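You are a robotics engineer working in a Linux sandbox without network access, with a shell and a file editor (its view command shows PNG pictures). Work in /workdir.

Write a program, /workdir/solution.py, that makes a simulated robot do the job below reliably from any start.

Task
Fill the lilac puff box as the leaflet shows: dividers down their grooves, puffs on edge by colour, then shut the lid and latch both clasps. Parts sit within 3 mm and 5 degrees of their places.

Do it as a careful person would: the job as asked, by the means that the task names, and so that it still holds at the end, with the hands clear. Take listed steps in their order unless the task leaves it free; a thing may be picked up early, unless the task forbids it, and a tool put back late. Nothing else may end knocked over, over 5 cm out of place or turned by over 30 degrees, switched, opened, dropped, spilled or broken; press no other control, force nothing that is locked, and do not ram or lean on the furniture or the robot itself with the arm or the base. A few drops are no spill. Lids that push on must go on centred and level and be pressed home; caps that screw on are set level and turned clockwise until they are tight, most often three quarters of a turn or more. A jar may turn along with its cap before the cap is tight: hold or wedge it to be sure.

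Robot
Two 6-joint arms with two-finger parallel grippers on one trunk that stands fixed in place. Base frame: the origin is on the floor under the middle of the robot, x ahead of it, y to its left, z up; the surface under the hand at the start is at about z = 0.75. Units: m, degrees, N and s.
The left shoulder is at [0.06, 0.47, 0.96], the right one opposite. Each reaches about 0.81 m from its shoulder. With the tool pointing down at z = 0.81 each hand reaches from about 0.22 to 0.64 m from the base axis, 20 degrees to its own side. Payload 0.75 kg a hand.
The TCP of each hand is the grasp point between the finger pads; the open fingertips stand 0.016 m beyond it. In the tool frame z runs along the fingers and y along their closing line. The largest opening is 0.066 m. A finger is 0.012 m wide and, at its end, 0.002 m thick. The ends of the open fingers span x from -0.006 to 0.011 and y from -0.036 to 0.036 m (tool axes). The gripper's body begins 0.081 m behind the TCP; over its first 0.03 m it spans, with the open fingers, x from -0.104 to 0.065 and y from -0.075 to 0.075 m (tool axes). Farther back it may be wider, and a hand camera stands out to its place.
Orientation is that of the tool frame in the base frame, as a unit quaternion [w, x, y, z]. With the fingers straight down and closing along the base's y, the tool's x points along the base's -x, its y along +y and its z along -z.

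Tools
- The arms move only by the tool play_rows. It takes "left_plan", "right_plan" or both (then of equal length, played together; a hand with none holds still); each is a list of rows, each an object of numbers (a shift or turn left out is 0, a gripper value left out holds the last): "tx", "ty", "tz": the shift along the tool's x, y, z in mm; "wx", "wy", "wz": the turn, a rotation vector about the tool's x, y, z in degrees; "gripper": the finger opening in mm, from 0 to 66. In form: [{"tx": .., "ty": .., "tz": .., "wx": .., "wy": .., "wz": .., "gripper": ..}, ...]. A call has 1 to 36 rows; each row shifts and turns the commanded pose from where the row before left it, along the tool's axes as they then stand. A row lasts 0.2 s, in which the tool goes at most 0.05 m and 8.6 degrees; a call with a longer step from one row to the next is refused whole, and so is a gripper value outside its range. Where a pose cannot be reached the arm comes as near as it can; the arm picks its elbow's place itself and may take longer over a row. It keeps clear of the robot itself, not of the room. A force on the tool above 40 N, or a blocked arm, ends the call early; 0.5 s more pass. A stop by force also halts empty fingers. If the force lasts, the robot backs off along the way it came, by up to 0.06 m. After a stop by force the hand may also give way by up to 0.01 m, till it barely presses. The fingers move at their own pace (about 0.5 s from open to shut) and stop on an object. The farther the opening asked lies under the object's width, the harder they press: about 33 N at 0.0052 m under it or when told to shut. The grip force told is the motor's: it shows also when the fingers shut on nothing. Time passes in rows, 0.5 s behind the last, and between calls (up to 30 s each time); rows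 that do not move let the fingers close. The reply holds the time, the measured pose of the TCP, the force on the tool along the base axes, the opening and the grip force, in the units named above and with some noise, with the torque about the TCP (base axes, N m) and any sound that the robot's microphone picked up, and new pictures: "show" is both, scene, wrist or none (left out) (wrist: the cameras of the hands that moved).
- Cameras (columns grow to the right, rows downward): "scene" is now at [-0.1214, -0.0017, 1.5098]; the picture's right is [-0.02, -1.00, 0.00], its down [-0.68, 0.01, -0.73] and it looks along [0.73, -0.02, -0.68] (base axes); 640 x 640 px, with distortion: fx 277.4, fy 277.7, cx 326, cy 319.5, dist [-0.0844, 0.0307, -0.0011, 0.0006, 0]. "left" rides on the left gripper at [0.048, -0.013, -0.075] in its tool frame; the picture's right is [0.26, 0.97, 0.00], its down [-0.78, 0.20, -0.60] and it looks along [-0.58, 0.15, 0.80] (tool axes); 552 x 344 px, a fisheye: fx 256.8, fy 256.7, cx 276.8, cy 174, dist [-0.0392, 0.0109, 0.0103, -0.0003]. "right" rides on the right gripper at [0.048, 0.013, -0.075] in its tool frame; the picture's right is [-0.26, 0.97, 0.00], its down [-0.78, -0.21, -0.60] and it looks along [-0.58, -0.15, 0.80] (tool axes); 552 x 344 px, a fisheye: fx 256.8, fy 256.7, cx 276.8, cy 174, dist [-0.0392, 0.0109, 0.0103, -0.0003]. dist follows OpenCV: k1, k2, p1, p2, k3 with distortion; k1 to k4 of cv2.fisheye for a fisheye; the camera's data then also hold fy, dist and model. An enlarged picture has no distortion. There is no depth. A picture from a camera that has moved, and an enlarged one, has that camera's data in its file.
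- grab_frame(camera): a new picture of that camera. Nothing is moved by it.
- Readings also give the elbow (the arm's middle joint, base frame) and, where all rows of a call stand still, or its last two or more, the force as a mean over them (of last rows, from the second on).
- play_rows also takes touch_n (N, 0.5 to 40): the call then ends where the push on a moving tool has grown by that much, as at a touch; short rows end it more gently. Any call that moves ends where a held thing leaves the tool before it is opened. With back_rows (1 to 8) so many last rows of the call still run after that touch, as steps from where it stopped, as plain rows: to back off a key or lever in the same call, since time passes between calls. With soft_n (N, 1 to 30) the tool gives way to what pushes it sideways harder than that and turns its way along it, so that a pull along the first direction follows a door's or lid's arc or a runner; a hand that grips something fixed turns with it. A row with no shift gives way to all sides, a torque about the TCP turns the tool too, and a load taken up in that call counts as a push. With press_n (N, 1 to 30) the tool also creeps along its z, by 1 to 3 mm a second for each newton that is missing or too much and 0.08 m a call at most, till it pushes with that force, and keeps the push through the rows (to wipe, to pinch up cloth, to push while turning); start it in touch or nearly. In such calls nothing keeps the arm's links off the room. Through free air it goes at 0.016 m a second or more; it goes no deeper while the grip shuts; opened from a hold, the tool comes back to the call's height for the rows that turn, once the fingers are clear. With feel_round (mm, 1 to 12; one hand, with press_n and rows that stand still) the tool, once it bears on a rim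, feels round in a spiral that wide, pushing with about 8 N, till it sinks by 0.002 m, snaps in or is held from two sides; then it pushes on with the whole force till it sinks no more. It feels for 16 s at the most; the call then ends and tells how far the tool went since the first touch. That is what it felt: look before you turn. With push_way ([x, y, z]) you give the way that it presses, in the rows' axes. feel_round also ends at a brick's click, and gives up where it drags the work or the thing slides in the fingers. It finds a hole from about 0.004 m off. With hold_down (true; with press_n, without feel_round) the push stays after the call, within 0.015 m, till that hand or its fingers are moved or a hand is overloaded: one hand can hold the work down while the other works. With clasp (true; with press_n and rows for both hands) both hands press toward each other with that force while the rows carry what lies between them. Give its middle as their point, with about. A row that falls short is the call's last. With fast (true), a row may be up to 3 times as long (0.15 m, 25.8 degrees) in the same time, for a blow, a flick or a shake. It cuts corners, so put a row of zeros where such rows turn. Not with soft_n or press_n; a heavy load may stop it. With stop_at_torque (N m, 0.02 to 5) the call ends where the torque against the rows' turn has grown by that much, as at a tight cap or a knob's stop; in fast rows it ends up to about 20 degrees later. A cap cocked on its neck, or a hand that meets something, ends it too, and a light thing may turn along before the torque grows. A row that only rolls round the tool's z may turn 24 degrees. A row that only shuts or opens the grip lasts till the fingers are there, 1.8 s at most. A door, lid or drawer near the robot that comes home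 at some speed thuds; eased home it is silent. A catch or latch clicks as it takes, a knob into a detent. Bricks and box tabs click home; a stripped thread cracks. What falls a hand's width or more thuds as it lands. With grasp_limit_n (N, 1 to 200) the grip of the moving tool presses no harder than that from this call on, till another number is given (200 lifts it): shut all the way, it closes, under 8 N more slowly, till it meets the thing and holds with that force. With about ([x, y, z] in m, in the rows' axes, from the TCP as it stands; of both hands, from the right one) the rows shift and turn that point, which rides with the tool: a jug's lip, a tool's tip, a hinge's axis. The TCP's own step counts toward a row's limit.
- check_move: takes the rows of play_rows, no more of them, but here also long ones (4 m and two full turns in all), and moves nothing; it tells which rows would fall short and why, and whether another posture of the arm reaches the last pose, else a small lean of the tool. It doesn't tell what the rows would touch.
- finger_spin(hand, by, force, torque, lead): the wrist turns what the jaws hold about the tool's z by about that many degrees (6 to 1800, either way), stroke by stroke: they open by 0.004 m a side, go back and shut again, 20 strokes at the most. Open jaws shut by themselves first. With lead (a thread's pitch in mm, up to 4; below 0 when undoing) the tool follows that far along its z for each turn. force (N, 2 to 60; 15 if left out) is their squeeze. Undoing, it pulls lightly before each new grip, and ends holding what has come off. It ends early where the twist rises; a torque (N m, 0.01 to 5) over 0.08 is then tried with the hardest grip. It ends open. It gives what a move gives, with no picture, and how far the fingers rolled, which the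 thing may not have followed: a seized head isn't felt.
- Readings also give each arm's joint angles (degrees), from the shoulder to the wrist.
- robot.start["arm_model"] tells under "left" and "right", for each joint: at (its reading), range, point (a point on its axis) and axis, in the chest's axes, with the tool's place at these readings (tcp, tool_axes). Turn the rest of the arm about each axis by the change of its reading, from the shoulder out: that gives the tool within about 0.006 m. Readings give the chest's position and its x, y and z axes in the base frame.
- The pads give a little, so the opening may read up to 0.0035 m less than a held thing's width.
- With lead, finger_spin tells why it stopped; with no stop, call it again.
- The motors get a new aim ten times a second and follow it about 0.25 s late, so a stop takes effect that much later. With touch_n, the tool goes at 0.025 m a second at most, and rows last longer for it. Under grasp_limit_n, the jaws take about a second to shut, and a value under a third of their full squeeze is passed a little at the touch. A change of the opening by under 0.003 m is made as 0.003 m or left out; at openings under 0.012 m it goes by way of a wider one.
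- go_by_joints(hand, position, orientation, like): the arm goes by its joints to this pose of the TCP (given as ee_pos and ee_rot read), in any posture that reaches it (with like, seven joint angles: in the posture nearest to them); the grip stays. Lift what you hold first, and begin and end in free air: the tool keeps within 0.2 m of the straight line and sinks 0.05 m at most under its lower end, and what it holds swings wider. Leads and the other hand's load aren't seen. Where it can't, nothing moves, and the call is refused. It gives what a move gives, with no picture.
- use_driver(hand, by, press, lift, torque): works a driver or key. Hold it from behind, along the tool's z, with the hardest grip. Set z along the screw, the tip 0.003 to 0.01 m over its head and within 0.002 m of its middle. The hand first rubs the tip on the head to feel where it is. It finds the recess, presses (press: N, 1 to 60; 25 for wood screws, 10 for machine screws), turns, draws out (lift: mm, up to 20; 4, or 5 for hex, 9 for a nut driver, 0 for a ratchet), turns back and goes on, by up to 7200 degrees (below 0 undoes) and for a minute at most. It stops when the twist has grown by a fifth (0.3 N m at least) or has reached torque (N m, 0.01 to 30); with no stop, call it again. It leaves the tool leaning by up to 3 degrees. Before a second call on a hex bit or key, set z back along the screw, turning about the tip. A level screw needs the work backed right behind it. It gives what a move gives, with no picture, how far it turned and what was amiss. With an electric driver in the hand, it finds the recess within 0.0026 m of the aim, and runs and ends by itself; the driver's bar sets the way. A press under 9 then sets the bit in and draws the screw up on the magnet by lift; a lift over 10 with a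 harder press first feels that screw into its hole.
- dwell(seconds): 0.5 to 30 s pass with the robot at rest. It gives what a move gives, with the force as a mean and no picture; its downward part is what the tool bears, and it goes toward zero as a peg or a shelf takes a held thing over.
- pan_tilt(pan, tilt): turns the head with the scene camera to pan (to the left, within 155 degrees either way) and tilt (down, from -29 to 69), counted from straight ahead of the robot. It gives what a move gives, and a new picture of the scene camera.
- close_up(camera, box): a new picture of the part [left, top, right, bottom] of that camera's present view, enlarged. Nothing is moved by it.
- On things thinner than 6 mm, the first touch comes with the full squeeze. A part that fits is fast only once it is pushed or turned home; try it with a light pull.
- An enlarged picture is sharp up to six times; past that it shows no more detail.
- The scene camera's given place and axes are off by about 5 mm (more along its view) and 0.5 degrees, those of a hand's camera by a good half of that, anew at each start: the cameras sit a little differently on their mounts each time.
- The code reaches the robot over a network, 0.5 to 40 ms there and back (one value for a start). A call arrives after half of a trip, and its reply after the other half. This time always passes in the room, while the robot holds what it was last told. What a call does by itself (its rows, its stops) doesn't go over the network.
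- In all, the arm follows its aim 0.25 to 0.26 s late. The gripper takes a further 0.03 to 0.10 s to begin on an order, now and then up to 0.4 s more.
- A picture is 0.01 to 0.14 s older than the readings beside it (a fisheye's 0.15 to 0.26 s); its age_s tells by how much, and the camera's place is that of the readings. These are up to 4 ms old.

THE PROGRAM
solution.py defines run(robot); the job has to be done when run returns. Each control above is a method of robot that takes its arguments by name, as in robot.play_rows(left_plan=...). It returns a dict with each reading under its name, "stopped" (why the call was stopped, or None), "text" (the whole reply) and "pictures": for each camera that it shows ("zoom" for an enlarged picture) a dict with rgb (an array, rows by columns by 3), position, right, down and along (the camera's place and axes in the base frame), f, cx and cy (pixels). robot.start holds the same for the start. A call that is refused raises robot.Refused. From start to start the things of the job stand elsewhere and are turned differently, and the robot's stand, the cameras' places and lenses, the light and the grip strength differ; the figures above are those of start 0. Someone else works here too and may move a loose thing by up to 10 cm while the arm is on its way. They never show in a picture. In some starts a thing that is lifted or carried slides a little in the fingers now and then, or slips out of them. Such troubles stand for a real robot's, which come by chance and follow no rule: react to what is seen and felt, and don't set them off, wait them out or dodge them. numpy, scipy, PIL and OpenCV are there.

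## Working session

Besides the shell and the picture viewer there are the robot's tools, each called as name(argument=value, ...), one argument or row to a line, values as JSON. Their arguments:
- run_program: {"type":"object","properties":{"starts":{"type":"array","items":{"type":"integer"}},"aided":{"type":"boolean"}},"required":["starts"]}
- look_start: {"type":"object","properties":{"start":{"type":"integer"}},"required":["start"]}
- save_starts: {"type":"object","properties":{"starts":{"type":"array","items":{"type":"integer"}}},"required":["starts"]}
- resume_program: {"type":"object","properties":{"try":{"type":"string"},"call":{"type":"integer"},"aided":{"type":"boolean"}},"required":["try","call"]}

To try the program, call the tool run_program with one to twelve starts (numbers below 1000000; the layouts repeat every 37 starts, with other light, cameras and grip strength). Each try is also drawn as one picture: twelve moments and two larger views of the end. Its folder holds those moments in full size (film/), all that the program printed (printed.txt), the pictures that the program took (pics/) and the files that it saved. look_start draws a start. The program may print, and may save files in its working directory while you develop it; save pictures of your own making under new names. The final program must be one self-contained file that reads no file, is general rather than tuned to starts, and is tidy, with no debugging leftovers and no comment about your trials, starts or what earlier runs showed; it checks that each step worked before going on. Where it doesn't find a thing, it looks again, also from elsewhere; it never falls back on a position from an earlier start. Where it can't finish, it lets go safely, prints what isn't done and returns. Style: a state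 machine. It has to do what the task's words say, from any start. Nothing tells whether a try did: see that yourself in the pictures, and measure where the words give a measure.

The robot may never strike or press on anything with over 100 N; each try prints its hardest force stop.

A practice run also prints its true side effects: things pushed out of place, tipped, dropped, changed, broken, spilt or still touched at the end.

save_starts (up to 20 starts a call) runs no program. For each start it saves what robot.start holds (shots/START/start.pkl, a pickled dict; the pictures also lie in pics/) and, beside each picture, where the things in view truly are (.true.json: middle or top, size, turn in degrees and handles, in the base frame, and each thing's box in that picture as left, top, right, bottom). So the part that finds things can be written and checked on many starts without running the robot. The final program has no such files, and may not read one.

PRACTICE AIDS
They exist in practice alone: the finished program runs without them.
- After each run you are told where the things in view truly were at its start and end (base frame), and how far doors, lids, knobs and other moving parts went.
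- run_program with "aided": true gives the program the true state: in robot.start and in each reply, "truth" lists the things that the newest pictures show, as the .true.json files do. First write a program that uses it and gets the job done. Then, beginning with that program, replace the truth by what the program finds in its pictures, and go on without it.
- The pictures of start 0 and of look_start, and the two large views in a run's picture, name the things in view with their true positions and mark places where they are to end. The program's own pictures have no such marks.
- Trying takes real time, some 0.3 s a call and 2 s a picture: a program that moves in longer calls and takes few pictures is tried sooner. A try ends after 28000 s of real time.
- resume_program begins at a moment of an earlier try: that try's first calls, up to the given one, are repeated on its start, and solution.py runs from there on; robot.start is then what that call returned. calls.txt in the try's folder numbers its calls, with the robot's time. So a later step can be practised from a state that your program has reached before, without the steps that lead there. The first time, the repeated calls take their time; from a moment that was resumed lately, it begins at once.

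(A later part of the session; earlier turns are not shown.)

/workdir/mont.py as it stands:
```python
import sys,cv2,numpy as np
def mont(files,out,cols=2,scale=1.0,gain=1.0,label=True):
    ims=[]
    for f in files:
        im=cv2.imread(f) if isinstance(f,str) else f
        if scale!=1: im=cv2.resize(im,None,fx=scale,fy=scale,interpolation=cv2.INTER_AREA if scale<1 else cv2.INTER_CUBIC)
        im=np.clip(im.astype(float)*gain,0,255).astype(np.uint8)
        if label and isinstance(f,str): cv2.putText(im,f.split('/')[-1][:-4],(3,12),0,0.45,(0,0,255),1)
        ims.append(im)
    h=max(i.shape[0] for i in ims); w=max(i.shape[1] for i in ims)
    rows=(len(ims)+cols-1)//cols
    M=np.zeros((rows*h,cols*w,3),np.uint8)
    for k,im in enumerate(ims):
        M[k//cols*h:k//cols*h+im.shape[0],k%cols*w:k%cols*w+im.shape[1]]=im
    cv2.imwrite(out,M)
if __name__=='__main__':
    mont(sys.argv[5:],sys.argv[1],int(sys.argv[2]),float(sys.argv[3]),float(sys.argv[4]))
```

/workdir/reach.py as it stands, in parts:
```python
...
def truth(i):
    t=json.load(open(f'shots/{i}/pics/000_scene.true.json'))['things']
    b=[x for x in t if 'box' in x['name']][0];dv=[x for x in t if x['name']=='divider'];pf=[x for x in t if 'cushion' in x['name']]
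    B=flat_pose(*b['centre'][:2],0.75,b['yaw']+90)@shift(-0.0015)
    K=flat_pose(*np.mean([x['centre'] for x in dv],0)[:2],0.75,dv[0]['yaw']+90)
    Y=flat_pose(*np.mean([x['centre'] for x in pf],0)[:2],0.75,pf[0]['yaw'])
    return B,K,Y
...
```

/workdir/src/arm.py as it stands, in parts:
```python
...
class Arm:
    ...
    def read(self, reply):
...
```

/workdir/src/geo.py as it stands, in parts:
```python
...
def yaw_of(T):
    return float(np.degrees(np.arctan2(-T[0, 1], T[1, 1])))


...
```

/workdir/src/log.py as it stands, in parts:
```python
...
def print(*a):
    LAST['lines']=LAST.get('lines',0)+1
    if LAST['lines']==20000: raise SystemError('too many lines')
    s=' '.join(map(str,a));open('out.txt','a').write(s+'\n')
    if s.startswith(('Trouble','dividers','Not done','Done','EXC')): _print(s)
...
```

```bash
cd /workdir && cat reach.py lib.py dev.py stats.py stats2.py && cat v/reach.txt | head -60 && ls runs | tail -30
```

```text
from dev import *
exec(open('src/geo.py').read())
def truth(i):
    t=json.load(open(f'shots/{i}/pics/000_scene.true.json'))['things']
    b=[x for x in t if 'box' in x['name']][0];dv=[x for x in t if x['name']=='divider'];pf=[x for x in t if 'cushion' in x['name']]
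    B=flat_pose(*b['centre'][:2],0.75,b['yaw']+90)@shift(-0.0015)
    K=flat_pose(*np.mean([x['centre'] for x in dv],0)[:2],0.75,dv[0]['yaw']+90)
    Y=flat_pose(*np.mean([x['centre'] for x in pf],0)[:2],0.75,pf[0]['yaw'])
    return B,K,Y
def need(n,T,lim=0.592):
    for k,t in enumerate((0,10,20,30,40)):
        if wrist_reach(n,T@turn('y',-t)@DOWN)<lim: return str(k)
    return '.'
if __name__=='__main__':
  for i in range(37):
    B,K,Y=truth(i)
    g=lambda n:''.join(need(n,B@shift(0,y,0.12)) for y in np.arange(2,-3,-1)*0.044)
    c=lambda n:''.join(need(n,B@shift(0,y,0.128)) for y in np.arange(2.5,-3,-1)*0.044)
    y=lambda n:'/'.join(''.join(need(n,Y@shift(x,y,0.13)) for y in np.arange(1.5,-2,-1)*0.052) for x in (0.097,0,-0.097))
    print('%2d'%i,'groove L',g('left'),'R',g('right'),' comp L',c('left'),'R',c('right'),' rack',''.join(need('left',K@shift(0,y,0.12)) for y in np.arange(2,-3,-1)*0.038),' tray R',y('right'),'L',y('left'))
from dev import *
for f in('geo','track','things','arm','job'):exec(open(f'/workdir/src/{f}.py').read())
from mont import mont
np.set_printoptions(precision=2)
def logview(e,cast=None):
    rgb=e['rgb'] if 'rgb' in e else cv2.imdecode(e['jpg'],1)
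    return View(dict(rgb=rgb,right=[1,0,0],down=[0,1,0],along=[0,0,1],position=[0,0,0],f=e['f'][0],cx=e['c'][0],cy=e['c'][1]),e.get('cast',cast))
def fmt(T): v=to_vec(T);return '%s %s'%((v[:3]*1000).round(1),np.degrees(v[3:]).round(1))
def fake(e):
    a=Arm.__new__(Arm);a.name=e['arm'];a.q=e['q'];a.offset=e['offset'];a.mount=e['mount'];a.cast=e.get('cast');a.width=e['width'];a.offsets={'box':0,'rack':0,'tray':0};a.held=e.get('held0');a.part=None;return a
def log(r): return pickle.load(open(glob.glob(f'/workdir/runs/{r}*/log.pkl')[0],'rb'))
def zoom(v,P,r=40,s=5,lines=(),gain=None):
    u=v.pixels(P);x0,y0=int(u[0])-r,int(u[1])-r
    im=np.clip(v.rgb[:,:,::-1]*(gain or 200/v.white.max()),0,255).astype(np.uint8)
    M=np.float32([[s,0,-x0*s+(s-1)/2],[0,s,-y0*s+(s-1)/2]]);o=cv2.warpAffine(im,M,(2*r*s,2*r*s),flags=cv2.INTER_CUBIC)
    for L,c in lines:
        for p in v.pixels(L):
            q=M@[*p,1]
            if abs(q).max()<3000: cv2.circle(o,(int(q[0]*16),int(q[1]*16)),18,c,-1,cv2.LINE_AA,4)
    return o
def scatter(x,y,cols,title='',size=(520,400)):
    im=np.full((size[1],size[0],3),255,np.uint8);x0,x1,y0,y1=x.min(),x.max(),y.min(),y.max()
    X=lambda v:int(40+(v-x0)/(x1-x0)*(size[0]-50));Y=lambda v:int(size[1]-20-(v-y0)/(y1-y0)*(size[1]-40))
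    for lo,hi,ax in((x0,x1,0),(y0,y1,1)):
        st=min(s for s in(.001,.002,.005,.01,.02,.05,.1,.2,.5,1,2,5,10,20,50) if (hi-lo)/s<9)
        for v in np.arange(np.ceil(lo/st)*st,hi,st):
            cv2.line(im,*(((X(v),0),(X(v),size[1]-15)) if ax==0 else((35,Y(v)),(size[0],Y(v)))),(220,220,220));cv2.putText(im,'%g'%round(v,3),(X(v)-12,size[1]-3) if ax==0 else(0,Y(v)),0,0.38,(0,0,0))
    for a,b,c in zip(x,y,cols): cv2.circle(im,(X(a),Y(b)),2,c,-1)
    cv2.putText(im,title,(50,12),0,0.5,(0,0,0));return im
import json,cv2,numpy as np,sys,glob,pickle
sys.path.insert(0,'/workdir/src')
np.set_printoptions(precision=4,suppress=True,linewidth=200)
def load(path):
    path=path.replace('.png','').replace('.json','')
    d=json.load(open(path+'.json')); d['rgb']=cv2.imread(path+'.png')[:,:,::-1].copy()
    return d
def crop(path,x0,y0,x1,y1,s,grid=20,gain=1.0):
    im=cv2.imread(path) if isinstance(path,str) else path
    im=cv2.resize(im[y0:y1,x0:x1],None,fx=s,fy=s,interpolation=cv2.INTER_CUBIC)
    im=np.clip(im*float(gain),0,255).astype(np.uint8)
    if grid:
        for x in range((x0//grid+1)*grid,x1,grid):
            cv2.line(im,(int((x-x0+.5)*s),0),(int((x-x0+.5)*s),6),(0,0,255),1);cv2.putText(im,str(x),(int((x-x0)*s)-10,16),0,0.35,(0,0,255),1)
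        for y in range((y0//grid+1)*grid,y1,grid):
            cv2.line(im,(0,int((y-y0+.5)*s)),(6,int((y-y0+.5)*s)),(0,0,255),1);cv2.putText(im,str(y),(8,int((y-y0)*s)+4),0,0.35,(0,0,255),1)
    return im
def rectify(v,T,origin,ex,ey,xr,yr,s,gain=1.0,img=None,tick=5):
    """T: object in camera. ex/ey unit axes in the object frame, ranges in mm; ey points up in the output"""
    xs=np.arange(xr[0],xr[1],1/s);ys=np.arange(yr[1],yr[0],-1/s)
    P=(np.array(origin)+xs[None,:,None]*np.array(ex)+ys[:,None,None]*np.array(ey))/1000
    uv=v.pixels(P@T[:3,:3].T+T[:3,3]).astype(np.float32)
    o=cv2.remap(v.rgb[:,:,::-1].copy() if img is None else img,uv[...,0],uv[...,1],cv2.INTER_CUBIC).astype(float)
    if gain!=1: m=o.mean((0,1));o=(o-m)*gain+m
    o=np.clip(o,0,255).astype(np.uint8)
    for x in range(int(np.ceil(xr[0]/tick))*tick,int(xr[1]),tick):
        u=int((x-xr[0])*s);cv2.line(o,(u,0),(u,8),(0,0,255),1);cv2.putText(o,str(x),(u-8,20),0,.35,(0,0,255))
    for y in range(int(np.ceil(yr[0]/tick))*tick,int(yr[1]),tick):
        u=int((yr[1]-y)*s);cv2.line(o,(0,u),(8,u),(0,0,255),1);cv2.putText(o,str(y),(10,u+4),0,.35,(0,0,255))
    return o
def draw(v,T,found,gain=1.3,s=1):
    import builtins
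    im=np.clip(v.rgb[:,:,::-1]*gain,0,255).astype(np.uint8).copy()
    if s!=1: im=cv2.resize(im,None,fx=s,fy=s,interpolation=cv2.INTER_CUBIC)
    P=v.pixels(found[:,:3]@T[:3,:3].T+T[:3,3])
    ok=(abs(np.sum((P-found[:,3:5])*found[:,5:7],1))<1)&(found[:,7]>0) if found.shape[1]==8 else np.ones(len(P),bool)
    for p,k in zip((P+.5)*s-.5,ok):
        if abs(p).max()<3000: cv2.circle(im,(int(p[0]*16),int(p[1]*16)),14,(0,160,0) if k else (0,0,255),-1,cv2.LINE_AA,4)
    return im
def plot(panels,out='/workdir/v/a.png',W=1300,H=140,lim=None):
    ims=[]
    for i,series in enumerate(panels):
        im=np.full((H,W,3),255,np.uint8);al=np.concatenate([np.asarray(s,float) for s in series]);lo,hi=lim or (np.nanmin(al),np.nanmax(al));hi+=1e-9
        Y=lambda y:int(H-8-(y-lo)/(hi-lo)*(H-16));st=10**np.floor(np.log10((hi-lo)/1.5));st*=1 if (hi-lo)/st<7 else 2
        for y in np.arange(np.ceil(lo/st)*st,hi,st): cv2.line(im,(35,Y(y)),(W,Y(y)),(215,215,215));cv2.putText(im,'%.3g'%round(y,6),(0,Y(y)+4),0,.35,(0,0,0))
        for s,c in zip(series,((255,0,0),(0,0,255),(0,150,0),(0,0,0))):
            p=np.array([[40+k*(W-50)/max(len(s)-1,1),Y(y)] for k,y in enumerate(s)]).astype(int);cv2.polylines(im,[p],False,c,1,cv2.LINE_AA)
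            for x in p: cv2.circle(im,tuple(map(int,x)),2,c,-1)
        im[-1]=0;ims.append(im)
    cv2.imwrite(out,np.vstack(ims))
import re,sys,glob,numpy as np
np.set_printoptions(precision=2,suppress=True,linewidth=200)
num=lambda s:np.array([float(x) for x in re.findall(r'-?\d+\.?\d*',s)])
rows=[]
for f in sorted(sum([glob.glob(f'runs/{a}*/out.txt') for a in sys.argv[1:]],[])):
    state=None;rib=None;corr=False;n=0;hand=False;o=[]
    for l in open(f):
        if l.startswith('STATE'):
            state=l.split()[1]
            if state=='fetch_puff': rib=None;corr=False;hand=False
            if state=='hand_over': hand=True
            if state=='lift_misplaced': corr=True
        if 'ribbon' in l: rib=None if 'None' in l else float(l.split()[1])
        if ' by [' in l and state!='seat_divider':
            v=num(l.split(' by ')[1])[:6]
            if np.linalg.norm(v[:3])>3.5 or ' NO ' in l: print(f[5:-8],state,l.strip()[:110])
        if l.startswith('RESULT'):
            p=l.split();k=int(p[2]);at=num(l.split('(')[0].split(None,3)[3]);r=l.split('(')[1]
            if 'False' in r: print(f,'lost',k);continue
            r=num(r)[1:];rows.append((p[1]=='left',hand,corr,np.nan if rib is None else rib,*at[:3],*r[:2],k));o.append('%d%s(%s %.1f,%.1f)'%(k,'c' if corr else p[1][0],'-' if rib is None or corr else '%.0f'%rib,*(r[:2]-at[:2])))
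    if o: print(f[5:-8],' '.join(o))
R=np.array(rows)
for name,m in(('handover',(R[:,1]==1)&(R[:,2]==0)),('direct',(R[:,1]==0)&(R[:,2]==0)),('corr',R[:,2]==1)):
    r=R[m];d=r[:,7:9]-r[:,4:6]
    if len(r): print(name,len(r),'at',r[:,4:7].mean(0),r[:,4:7].std(0),'release',d.mean(0),d.std(0),'final',r[:,7:9].mean(0),r[:,7:9].std(0),'>2.4:',(np.hypot(*r[:,7:9].T)>2.4).sum())
import re,sys,glob,numpy as np
np.set_printoptions(precision=2,suppress=True,linewidth=200)
num=lambda s:np.array([float(x) for x in re.findall(r'-?\d+\.?\d*',s)])
A=[]
for f in sorted(sum([glob.glob(f'runs/{a}*/out.txt') for a in sys.argv[1:]],[])):
    M={};T={};D=[]
    for l in open(f):
        if l.startswith('RESULT'):
            for r in l.split('(')[1:]:
                if 'False' not in r: v=num(r);M[int(v[0])]=(l.split()[1],v[1:3])
        if l.startswith('TRUE P'): v=num(l);T[int(v[0])]=v[1:3]
        if l.startswith('TRUE D'): D.append(num(l)[1:3])
    ks=[k for k in M if k in T and np.hypot(*T[k])<8]
    if ks: print(f[5:-8],'D',np.array(D).T.ravel(),'\n   ',' '.join('%d%s %s|%s'%(k,M[k][0][0],M[k][1],T[k]) for k in sorted(ks)))
    A+=[(M[k][0]=='left',k%2,*(T[k]-M[k][1]),*T[k]) for k in ks]
A=np.array(A)
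for s in(1,0):
  for p in(0,1):
    a=A[(A[:,0]==s)&(A[:,1]==p)];print('left' if s else 'right',p,len(a),'true-meas',a[:,2:4].mean(0),a[:,2:4].std(0),'true',a[:,4:].mean(0),a[:,4:].std(0))
0 groove L 00001 R ..300  comp L 000012 R ..4100  rack 00000  tray R 0000/0000/0000 L ..../..../....
1 groove L 00024 R ..421  comp L 00013. R ...310  rack 00000  tray R 0000/0000/0000 L ..../..../....
2 groove L 00001 R ..410  comp L 000002 R ...300  rack 00000  tray R 0000/0000/0000 L ..../..../4...
3 groove L 00012 R ..400  comp L 000013 R ...200  rack 00000  tray R 0000/0000/0000 L ..../..../....
4 groove L 00000 R ...20  comp L 000000 R ....00  rack 00000  tray R 0000/0000/0000 L ..../..../....
5 groove L 00002 R ....3  comp L 000013 R ....43  rack 00000  tray R 0000/0000/0000 L ..../..../....
6 groove L 0013. R 20000  comp L 0002.. R 310000  rack 00000  tray R 0000/0000/0000 L ..../..../....
7 groove L 0124. R 40000  comp L 0023.. R .20000  rack 00000  tray R 0000/0000/0000 L ..../..../....
8 groove L 00002 R .4210  comp L 000004 R ..3100  rack 00000  tray R 0000/0000/0000 L ..../..../....
9 groove L 004.. R 32100  comp L 002... R 432100  rack 00000  tray R 0000/0000/0000 L ..../..../....
10 groove L 0124. R ..300  comp L 01234. R ..4200  rack 00000  tray R 0000/0000/0000 L ..../..../....
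11 groove L 00001 R .3210  comp L 00000. R .42100  rack 00000  tray R 0000/0000/0000 L ..../..../....
12 groove L 00000 R ...42  comp L 000000 R ....31  rack 00000  tray R 1000/0000/0000 L ..../..../3...
13 groove L 00000 R .2000  comp L 000000 R .31000  rack 00000  tray R 0000/0000/0000 L ..../..../....
14 groove L 00024 R ...43  comp L 00013. R ....43  rack 00000  tray R 1000/0000/0000 L ..../..../....
15 groove L 00000 R ...10  comp L 000000 R ...300  rack 00000  tray R 0000/0000/0000 L ..../..../....
16 groove L 00001 R ...20  comp L 000002 R ...300  rack 00000  tray R 0000/0000/0000 L ..../..../....
17 groove L 00002 R ...31  comp L 000013 R ...420  rack 00000  tray R 3211/0000/0000 L ..../..../....
18 groove L 00002 R 31000  comp L 00000. R 321000  rack 00000  tray R 0000/0000/0000 L ..../..../....
19 groove L 00000 R ...40  comp L 000000 R ....20  rack 00000  tray R 0000/0000/0000 L ..../..../3...
20 groove L 00001 R ..410  comp L 000012 R ...310  rack 00000  tray R 0000/0000/0000 L ..../..../....
21 groove L 00000 R .....  comp L 000000 R .....4  rack 00000  tray R 0000/0000/0000 L ..../..../....
22 groove L 00000 R ..421  comp L 000000 R ...310  rack 00000  tray R 0000/0000/0000 L ..../4.../13..
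23 groove L 00012 R ...10  comp L 000123 R ...300  rack 00000  tray R 0000/0000/0000 L ..../..../....
24 groove L 00000 R ..320  comp L 000001 R ..4210  rack 00000  tray R 0000/0000/0000 L ..../..../4...
25 groove L 00012 R .....  comp L 000013 R ......  rack 00000  tray R 3210/0000/0000 L ..../..../2...
26 groove L 000.. R 10000  comp L 0003.. R 200000  rack 00000  tray R 0000/0000/0000 L ..../..../....
27 groove L 001.. R .4332  comp L 0004.. R ..4322  rack 00000  tray R 0000/0000/0000 L ..../..../....
28 groove L 002.. R 43211  comp L 000... R .43211  rack 00000  tray R 0000/0000/0000 L ..../..../....
29 groove L 00000 R ..432  comp L 000001 R ...432  rack 00000  tray R 0000/0000/0000 L ..../4.../14..
30 groove L 0014. R 42100  comp L 0002.. R .32000  rack 00000  tray R 0000/0000/0000 L ..../..../....
31 groove L 00001 R .....  comp L 000012 R .....4  rack 00000  tray R 3211/0000/0000 L ..../..../....
32 groove L 00000 R ....3  comp L 000000 R .....2  rack 00000  tray R 0000/0000/0000 L 4.../1.../0...
33 groove L 00001 R .....  comp L 000002 R .....4  rack 00000  tray R 3210/0000/0000 L ..../..../4...
34 groove L 00000 R ....4  comp L 000000 R .....3  rack 00000  tray R 2100/0000/0000 L ..../..../....
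35 groove L 002.. R 31000  comp L 0014.. R 420000  rack 00000  tray R 0000/0000/0000 L ..../..../....
36 groove L 00000 R ...31  comp L 000001 R ...420  rack 00000  tray R 0000/0000/0000 L ..../3.../1...
012_start81
013_start0
014_start0
015_start0
016_start0
017_start0
018_start0
019_start0
020_start0
021_start0
022_start0
023_start0
024_start2
024_start6
025_start2
026_start2
026_start6
027_start0
027_start1
027_start10
027_start13
027_start14
027_start18
027_start25
027_start26
027_start27
027_start3
027_start5
027_start9
028_start26
```

```bash
cd /workdir && python stats.py 026 027 2>&1 | cut -c1-220 | grep -v "held NO" | head -60; grep -h "DROP" runs/02[5-8]*/out.txt | head; python - <<'E'
exec(open('reach.py').read().split("if __name__")[0])
for i in range(37):
    print(i,*['(%.2f %.2f %3.0f)'%(T[0,3],T[1,3],yaw_of(T)) for T in truth(i)])
E
```

```text
runs/026_start2/out.txt lost 3
026_start2 hand_over 142    held ok s 0.92 n 69 by [-4.2  0.8 -0.2] [-0.8  0.  -0.1] at [  52.9 -340.   103.7] [-0.9 -6.3 -3.1]
026_start2 seat_puff 172    held ok s 0.77 n 58 by [-3.   1.7  2. ] [ 0.6 -0.  -0. ] at [ -3.6 -73.3 104.5] [-1.2  0.2 -0.1]
026_start2 seat_puff 183    held ok s 0.74 n 56 by [-3.9 -1.2  1.6] [-0.6  0.  -0.9] at [  -0.7 -105.6  108.8] [-0.5 -0.5 -1.5]
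026_start2 0l(-11 1.4,-3.0) 0c(- 0.0,0.1) 1l(-2 1.9,-2.8) 1c(- -0.8,0.3) 2l(-9 -2.2,-0.3) 4l(-4 -1.7,1.5) 5l(-9 -0.2,1.3) 6l(-9 4.0,-0.1) 6c(- -0.3,-0.4) 7l(-8 3.5,1.7) 7c(- -1.0,1.3) 8r(- 3.3,0.9) 8c(- 0.1,0.8) 9r(- -2.
026_start6 seat_puff 70    held ok s 0.80 n 61 by [-3.4 -0.8 -0.5] [0.  0.  0.1] at [-12.7  93.6 105. ] [-0.4  0.7  0.6]
026_start6 seat_puff 92    held ok s 0.79 n 60 by [-3.6  0.7  3.9] [-0.8  0.  -0. ] at [ -4.4  57.9 108.7] [-0.6 -0.1  0.3]
026_start6 seat_puff 139    held ok s 0.76 n 58 by [-4.   0.3  3.3] [-0.9  0.   0.1] at [ -5.4 -31.2 106.3] [-1.8 -0.3  0.1]
026_start6 seat_puff 160    held ok s 0.83 n 62 by [-3.5  1.4 -0.2] [-0.2  0.  -0.3] at [ -6.8 -72.9 105.2] [-0.2 -1.8  0.2]
026_start6 0l(-8 1.5,-3.2) 0c(- -0.1,-0.1) 1r(- 0.7,-1.5) 1c(- -0.4,-0.5) 2r(-80 -3.4,0.5) 2c(- -0.2,0.5) 3r(-57 -0.9,2.4) 2c(- -0.5,0.7) 3c(- 0.3,-0.3) 4r(-56 3.3,0.7) 4c(- 0.3,0.0) 5r(-56 -1.3,1.9) 6r(-57 -1.9,1.1) 6c(
027_start0 0l(-8 0.8,-0.4) 1l(-6 2.0,-1.7) 1c(- 0.2,0.8) 2l(-7 0.8,-0.4) 3l(-7 0.8,-0.2) 4l(-5 0.5,-0.6) 5l(-8 0.7,-0.2) 6r(-79 -0.6,0.5) 7r(-80 -0.2,0.8) 8r(-51 0.4,-0.2) 9r(- 0.1,-0.1)
027_start1 hand_over 133    held ok s 0.88 n 66 by [-5.6  1.   1.1] [ 1.   0.  -0.3] at [  13.9 -334.3  108.7] [1.2 0.1 1. ]
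027_start1 seat_puff 164    held ok s 0.83 n 63 by [-4.3  0.9  0.7] [-0.3  0.  -0.1] at [  -7.9 -115.5  104.6] [-1.3 -0.3  0.3]
027_start1 0l(-8 0.7,-0.9) 1l(-7 0.5,-0.6) 2l(-9 0.6,-0.3) 3l(-8 0.3,-0.5) 4l(-9 0.6,-0.5) 5l(-7 2.2,-1.0) 5c(- 0.4,-0.8) 6l(-8 0.2,-1.1) 7l(-30 0.6,-0.8) 8r(- 1.1,0.3) 9r(- 0.1,-0.5) 10r(- 0.3,0.3) 11r(- -2.4,-1.0) 11c(
027_start10 seat_puff 83    held ok s 0.63 n 47 by [-0.6  0.3 14. ] [ 6.6  0.  -0.3] at [ -2.5  99.8 119. ] [ 6.6  0.3 -0.2]
027_start10 drop_puff 88    held ok s 0.73 n 55 by [ 1.9 -2.4 -1.7] [-7.8 -0.   0. ] at [ 20.3 100.6  41.8] [-7.3  0.2  0.1]
027_start10 drop_puff 100    held ok s 0.67 n 50 by [8.4 0.2 5.1] [-0.6  0.   0.3] at [ 9.1 74.  46.4] [-1.6 -0.2 -0.1]
027_start10 drop_puff 104    held ok s 0.74 n 56 by [ 3.4  0.4 -0.8] [-0.1  0.   0.5] at [ 4.5 72.9 37.8] [0.1 0.4 0.7]
027_start10 hand_over 111    held ok s 0.87 n 66 by [-4.1  0.3  0.5] [ 0.1 -0.  -0.2] at [  41.2 -319.2  109. ] [ 0.2 -0.  21.6]
027_start10 seat_puff 142    held ok s 0.75 n 57 by [-3.3  1.8  0.8] [0.7 0.  0.1] at [ -6.9 -27.3 105.5] [ 0.6 -1.3  0.7]
027_start10 0l(-49 16.3,0.1) 0c(- 0.0,-0.2) 1l(-42 19.8,-0.6) 1c(- -1.2,-2.5) 2l(-70 3.3,-0.0) 2c(- 0.2,-0.1) 3l(-31 0.5,0.3) 4l(-32 -0.4,-0.6) 6r(-104 -0.1,0.2) 7r(-80 -1.1,1.6) 8r(-57 -0.3,1.8) 9r(-56 0.2,1.3)
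027_start13 seat_puff 87    held ok s 0.83 n 62 by [-4.5 -0.6  1.7] [ 0.1 -0.  -0.1] at [ -6.9  56.6 107.4] [-0.   0.2 -0.3]
027_start13 seat_puff 111    held ok s 0.86 n 65 by [-6.9  0.  -1.2] [-0.3  0.   0. ] at [ -7.9 -29.3 103.5] [-2.  -0.3  0.5]
027_start13 0l(-10 0.2,-0.3) 1l(-8 -0.4,0.7) 2l(-11 0.5,-1.3) 3r(-79 -0.1,0.0) 4r(-79 0.9,-1.1) 5r(-78 0.9,-0.1) 6r(-57 1.4,0.1) 7r(-55 0.6,0.2) 8r(- 1.6,0.7) 9r(- 1.3,0.9) 10r(- 0.7,1.7) 11r(- 0.0,0.3)
027_start26 0l(-7 0.3,-0.9) 1r(- -0.8,0.5)
027_start3 seat_puff 52    held ok s 0.79 n 60 by [ 1.8  0.1 -3.2] [-0.1  0.   0.2] at [  2.2 120.8  99.4] [-0.   0.1  0.6]
027_start3 0l(-6 0.1,-0.1) 1l(-6 0.4,-0.3) 2l(-8 1.1,0.3) 2c(- 1.6,-0.6) 3l(-6 1.9,-0.3) 4l(-8 1.0,-0.9) 5l(-8 1.6,-0.4) 6l(-8 0.9,0.0) 7r(-79 -0.2,0.3) 8r(- 0.0,0.1) 9r(- 0.9,1.3) 8c(- -0.3,0.3) 10r(- 0.4,0.0) 11r(- -0.
027_start5 0l(-9 0.2,-0.4) 1l(-6 0.6,-1.0) 2l(-9 0.5,0.0) 3l(-8 0.4,0.3) 4l(-9 -0.1,1.7)
handover 43 at [ 0.12 -0.11  6.69] [0.56 0.56 2.13] release [ 1.59 -0.41] [3.82 1.01] final [ 1.7  -0.53] [3.72 1.08] >2.4: 11
direct 42 at [-0.06 -0.08  8.16] [0.6  0.72 1.9 ] release [0.13 0.61] [1.52 1.06] final [0.06 0.53] [1.62 1.18] >2.4: 11
corr 26 at [-0.08 -0.06  5.  ] [0.47 0.48 1.52] release [-0.05  0.04] [0.54 0.7 ] final [-0.13 -0.02] [0.76 0.82] >2.4: 1
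Trouble: DROP [  8.5  29.8 104.2] [-0.1  0.4 -0.9] base [491.5  23.5 854.2] [ -0.    0.4 -12.5]
0 (0.39 0.05  -5) (0.30 0.33  -5) (0.40 -0.26  18)
1 (0.45 0.05   3) (0.42 0.39  27) (0.41 -0.26   5)
2 (0.40 0.07  -5) (0.48 0.34  10) (0.34 -0.22  -8)
3 (0.41 0.04 -12) (0.49 0.33   7) (0.40 -0.26 -15)
4 (0.35 0.10  -9) (0.33 0.44  31) (0.37 -0.20  21)
5 (0.46 0.12  14) (0.46 0.42  19) (0.40 -0.18  13)
6 (0.36 -0.04  -1) (0.39 0.28 -11) (0.39 -0.33  -1)
7 (0.40 -0.05 -14) (0.47 0.28  -6) (0.41 -0.33  -3)
8 (0.38 0.06  12) (0.34 0.38 -24) (0.35 -0.28   3)
9 (0.45 -0.01  19) (0.49 0.32 -28) (0.45 -0.32   7)
10 (0.47 -0.01 -10) (0.42 0.28  -7) (0.39 -0.35  10)
11 (0.36 0.07  19) (0.42 0.35  -5) (0.34 -0.27  13)
12 (0.40 0.11  -1) (0.37 0.41  34) (0.43 -0.16  -1)
13 (0.27 0.05  10) (0.38 0.39  -1) (0.36 -0.22  -4)
14 (0.49 0.09  13) (0.52 0.40  26) (0.43 -0.19   4)
15 (0.36 0.08 -12) (0.36 0.39  15) (0.34 -0.25 -10)
16 (0.41 0.06  -9) (0.42 0.39  13) (0.41 -0.27  -3)
17 (0.43 0.08   1) (0.51 0.37   8) (0.52 -0.21   6)
18 (0.32 0.04  26) (0.39 0.35  22) (0.35 -0.26 -15)
19 (0.37 0.12  -6) (0.45 0.43   8) (0.40 -0.21 -15)
20 (0.40 0.07  -0) (0.46 0.39   1) (0.42 -0.23  10)
21 (0.39 0.18  -4) (0.44 0.46   5) (0.38 -0.16  25)
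22 (0.35 0.11  10) (0.43 0.42 -37) (0.36 -0.19 -18)
23 (0.43 0.04 -15) (0.43 0.37  -6) (0.41 -0.25   3)
24 (0.37 0.09  11) (0.38 0.36  -0) (0.40 -0.23 -15)
25 (0.52 0.15   6) (0.52 0.47 -25) (0.47 -0.14  -5)
26 (0.35 -0.03  14) (0.43 0.29   2) (0.38 -0.34  21)
27 (0.48 0.05  23) (0.50 0.35  -6) (0.45 -0.27  -9)
28 (0.46 0.02  22) (0.45 0.32 -33) (0.46 -0.28  -9)
29 (0.39 0.13  27) (0.37 0.41  -6) (0.35 -0.18 -15)
30 (0.41 0.00  10) (0.45 0.29  -6) (0.35 -0.30 -11)
31 (0.50 0.13  -5) (0.52 0.48  -7) (0.48 -0.15   5)
32 (0.33 0.18   3) (0.36 0.44  -2) (0.33 -0.13  10)
33 (0.48 0.14   8) (0.43 0.42  11) (0.48 -0.16   2)
34 (0.42 0.15  -3) (0.48 0.44  -7) (0.44 -0.16  17)
35 (0.41 -0.04   1) (0.40 0.27 -37) (0.35 -0.32   3)
36 (0.39 0.11   3) (0.34 0.47  33) (0.35 -0.16  -1)
```

```bash
cd /workdir && grep -n -i "left the fingers\|stopped\|Trouble" runs/02[4-7]*/out.txt | grep -v start10 | cut -c1-200 | head -70; head -c 60000 runs/027_start10/out.txt | grep -n -i "left the fingers\|stopped\|Trouble" | cut -c1-200 | head
```

```text
runs/024_start2/out.txt:93:Trouble: the box is not where it was
runs/024_start2/out.txt:128:Trouble: the box is not where it was
runs/024_start2/out.txt:218:  stopped stopped in row 9 (left hand): the held thing left the tool; the commanded pose is now the measured one
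runs/024_start2/out.txt:219:Trouble: the pink puff has left the fingers
runs/024_start6/out.txt:276:Trouble: the fingers shut on no puff in the box
runs/024_start6/out.txt:285:Trouble: the fingers shut on no puff in the box
runs/024_start6/out.txt:296:Trouble: the fingers shut on no puff in the box
runs/024_start6/out.txt:311:Trouble: the box is not where it was
runs/024_start6/out.txt:322:Trouble: the box is not where it was
runs/026_start2/out.txt:113:Trouble: the fingers shut on no puff in the hand-over
runs/026_start2/out.txt:219:Trouble: the fingers shut on no puff in the box
runs/026_start2/out.txt:231:Trouble: the fingers shut on no puff in the box
runs/026_start2/out.txt:242:Trouble: the fingers shut on no puff in the box
runs/026_start2/out.txt:266:  stopped stopped in row 5 (left hand): the force on the tool passed its limit at 40 N (the readings are from after the stop); the commanded pose is now the measured one
runs/026_start2/out.txt:267:Trouble: the left arm was stopped: stopped in row 5 (left hand): the force on the tool passed its limit at 40 N (the readings are from after the stop); the commanded pose i
runs/026_start2/out.txt:450:Trouble: the fingers shut on no puff in the box
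runs/026_start2/out.txt:561:Trouble: the fingers shut on no puff in the box
runs/027_start0/out.txt:340:Trouble: the right arm cannot reach [ 0.33 -0.37  0.81]
runs/027_start0/out.txt:349:Trouble: the right arm cannot reach [ 0.33 -0.37  0.81]
runs/027_start0/out.txt:358:Trouble: no blue puff shows in its slot
runs/027_start0/out.txt:368:Trouble: the right arm cannot reach [ 0.33 -0.37  0.81]
runs/027_start0/out.txt:377:Trouble: the right arm cannot reach [ 0.33 -0.37  0.81]
runs/027_start0/out.txt:384:Trouble: the right arm cannot reach [ 0.25 -0.18  0.91]
runs/027_start0/out.txt:394:Trouble: the right arm cannot reach [ 0.33 -0.37  0.81]
runs/027_start0/out.txt:403:Trouble: the right arm cannot reach [ 0.33 -0.37  0.81]
runs/027_start0/out.txt:412:Trouble: the right arm cannot reach [ 0.33 -0.37  0.81]
runs/027_start0/out.txt:421:Trouble: the right arm cannot reach [ 0.33 -0.37  0.81]
runs/027_start1/out.txt:436:Trouble: the box is not where it was
runs/027_start1/out.txt:454:  stopped stopped in row 1 (left hand): the force on the tool passed its limit at 46 N (the readings are from after the stop); the commanded pose is now the measured one
runs/027_start1/out.txt:455:Trouble: the left arm was stopped: stopped in row 1 (left hand): the force on the tool passed its limit at 46 N (the readings are from after the stop); the commanded pose i
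runs/027_start13/out.txt:377:Trouble: the left arm cannot reach [0.36 0.25 0.81]
runs/027_start13/out.txt:385:Trouble: the left arm cannot reach [0.36 0.24 0.79]
runs/027_start13/out.txt:393:Trouble: the left arm cannot reach [0.36 0.24 0.79]
runs/027_start13/out.txt:401:Trouble: the left arm cannot reach [0.36 0.24 0.79]
runs/027_start13/out.txt:409:Trouble: the left arm cannot reach [0.36 0.24 0.79]
runs/027_start13/out.txt:417:Trouble: the left arm cannot reach [0.36 0.24 0.79]
runs/027_start13/out.txt:425:Trouble: the left arm cannot reach [0.36 0.24 0.79]
runs/027_start13/out.txt:433:Trouble: the left arm cannot reach [0.36 0.24 0.79]
runs/027_start13/out.txt:441:Trouble: the left arm cannot reach [0.36 0.24 0.79]
runs/027_start13/out.txt:449:Trouble: the left arm cannot reach [0.36 0.24 0.79]
runs/027_start14/out.txt:11:Trouble: the rack is not where it was
runs/027_start14/out.txt:21:Trouble: the rack is not where it was
runs/027_start14/out.txt:31:Trouble: the rack is not where it was
runs/027_start14/out.txt:42:Trouble: the rack is not where it was
runs/027_start14/out.txt:52:Trouble: the rack is not where it was
runs/027_start14/out.txt:62:Trouble: the rack is not where it was
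runs/027_start14/out.txt:72:Trouble: the rack is not where it was
runs/027_start14/out.txt:81:  stopped stopped in row 7 (left hand): the force on the tool passed its limit at 40 N (the readings are from after the stop); the commanded pose is now the measured one
runs/027_start14/out.txt:82:Trouble: the left arm was stopped: stopped in row 7 (left hand): the force on the tool passed its limit at 40 N (the readings are from after the stop); the commanded pose i
runs/027_start14/out.txt:92:Trouble: the rack is not where it was
runs/027_start14/out.txt:101:Trouble: the rack is not where it was
runs/027_start18/out.txt:73:Trouble: divider 4 has failed 5 times
runs/027_start25/out.txt:8:Trouble: the rack does not show from above
runs/027_start25/out.txt:15:Trouble: the rack does not show from above
runs/027_start25/out.txt:22:Trouble: the rack does not show from above
runs/027_start25/out.txt:29:Trouble: the rack does not show from above
runs/027_start25/out.txt:36:Trouble: the rack does not show from above
runs/027_start25/out.txt:43:Trouble: the rack does not show from above
runs/027_start25/out.txt:50:Trouble: the rack does not show from above
runs/027_start25/out.txt:57:Trouble: the rack does not show from above
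runs/027_start25/out.txt:64:Trouble: the rack does not show from above
runs/027_start25/out.txt:71:Trouble: the rack does not show from above
runs/027_start26/out.txt:206:Trouble: the fingers shut on no puff in the tray
runs/027_start26/out.txt:214:Trouble: the tray does not show from above
runs/027_start26/out.txt:223:Trouble: the fingers shut on no puff in the tray
runs/027_start26/out.txt:231:Trouble: the tray does not show from above
runs/027_start26/out.txt:241:Trouble: the tray is not where it was
runs/027_start26/out.txt:251:Trouble: the tray is not where it was
runs/027_start26/out.txt:260:Trouble: no purple puff shows in its slot
runs/027_start26/out.txt:269:Trouble: no purple puff shows in its slot
137:Trouble: the offered puff does not show
146:Trouble: the offered puff does not show
229:Trouble: the fingers shut on no puff in the box
329:  stopped stopped in row 13 (left hand): the held thing left the tool; the commanded pose is now the measured one
330:Trouble: the pink puff has left the fingers
335:Trouble: DROP [  8.5  29.8 104.2] [-0.1  0.4 -0.9] base [491.5  23.5 854.2] [ -0.    0.4 -12.5]
415:Trouble: the right arm cannot reach [ 0.31 -0.44  0.81]
424:Trouble: the right arm cannot reach [ 0.31 -0.44  0.81]
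433:Trouble: the right arm cannot reach [ 0.31 -0.44  0.81]
442:Trouble: the right arm cannot reach [ 0.31 -0.44  0.81]
```

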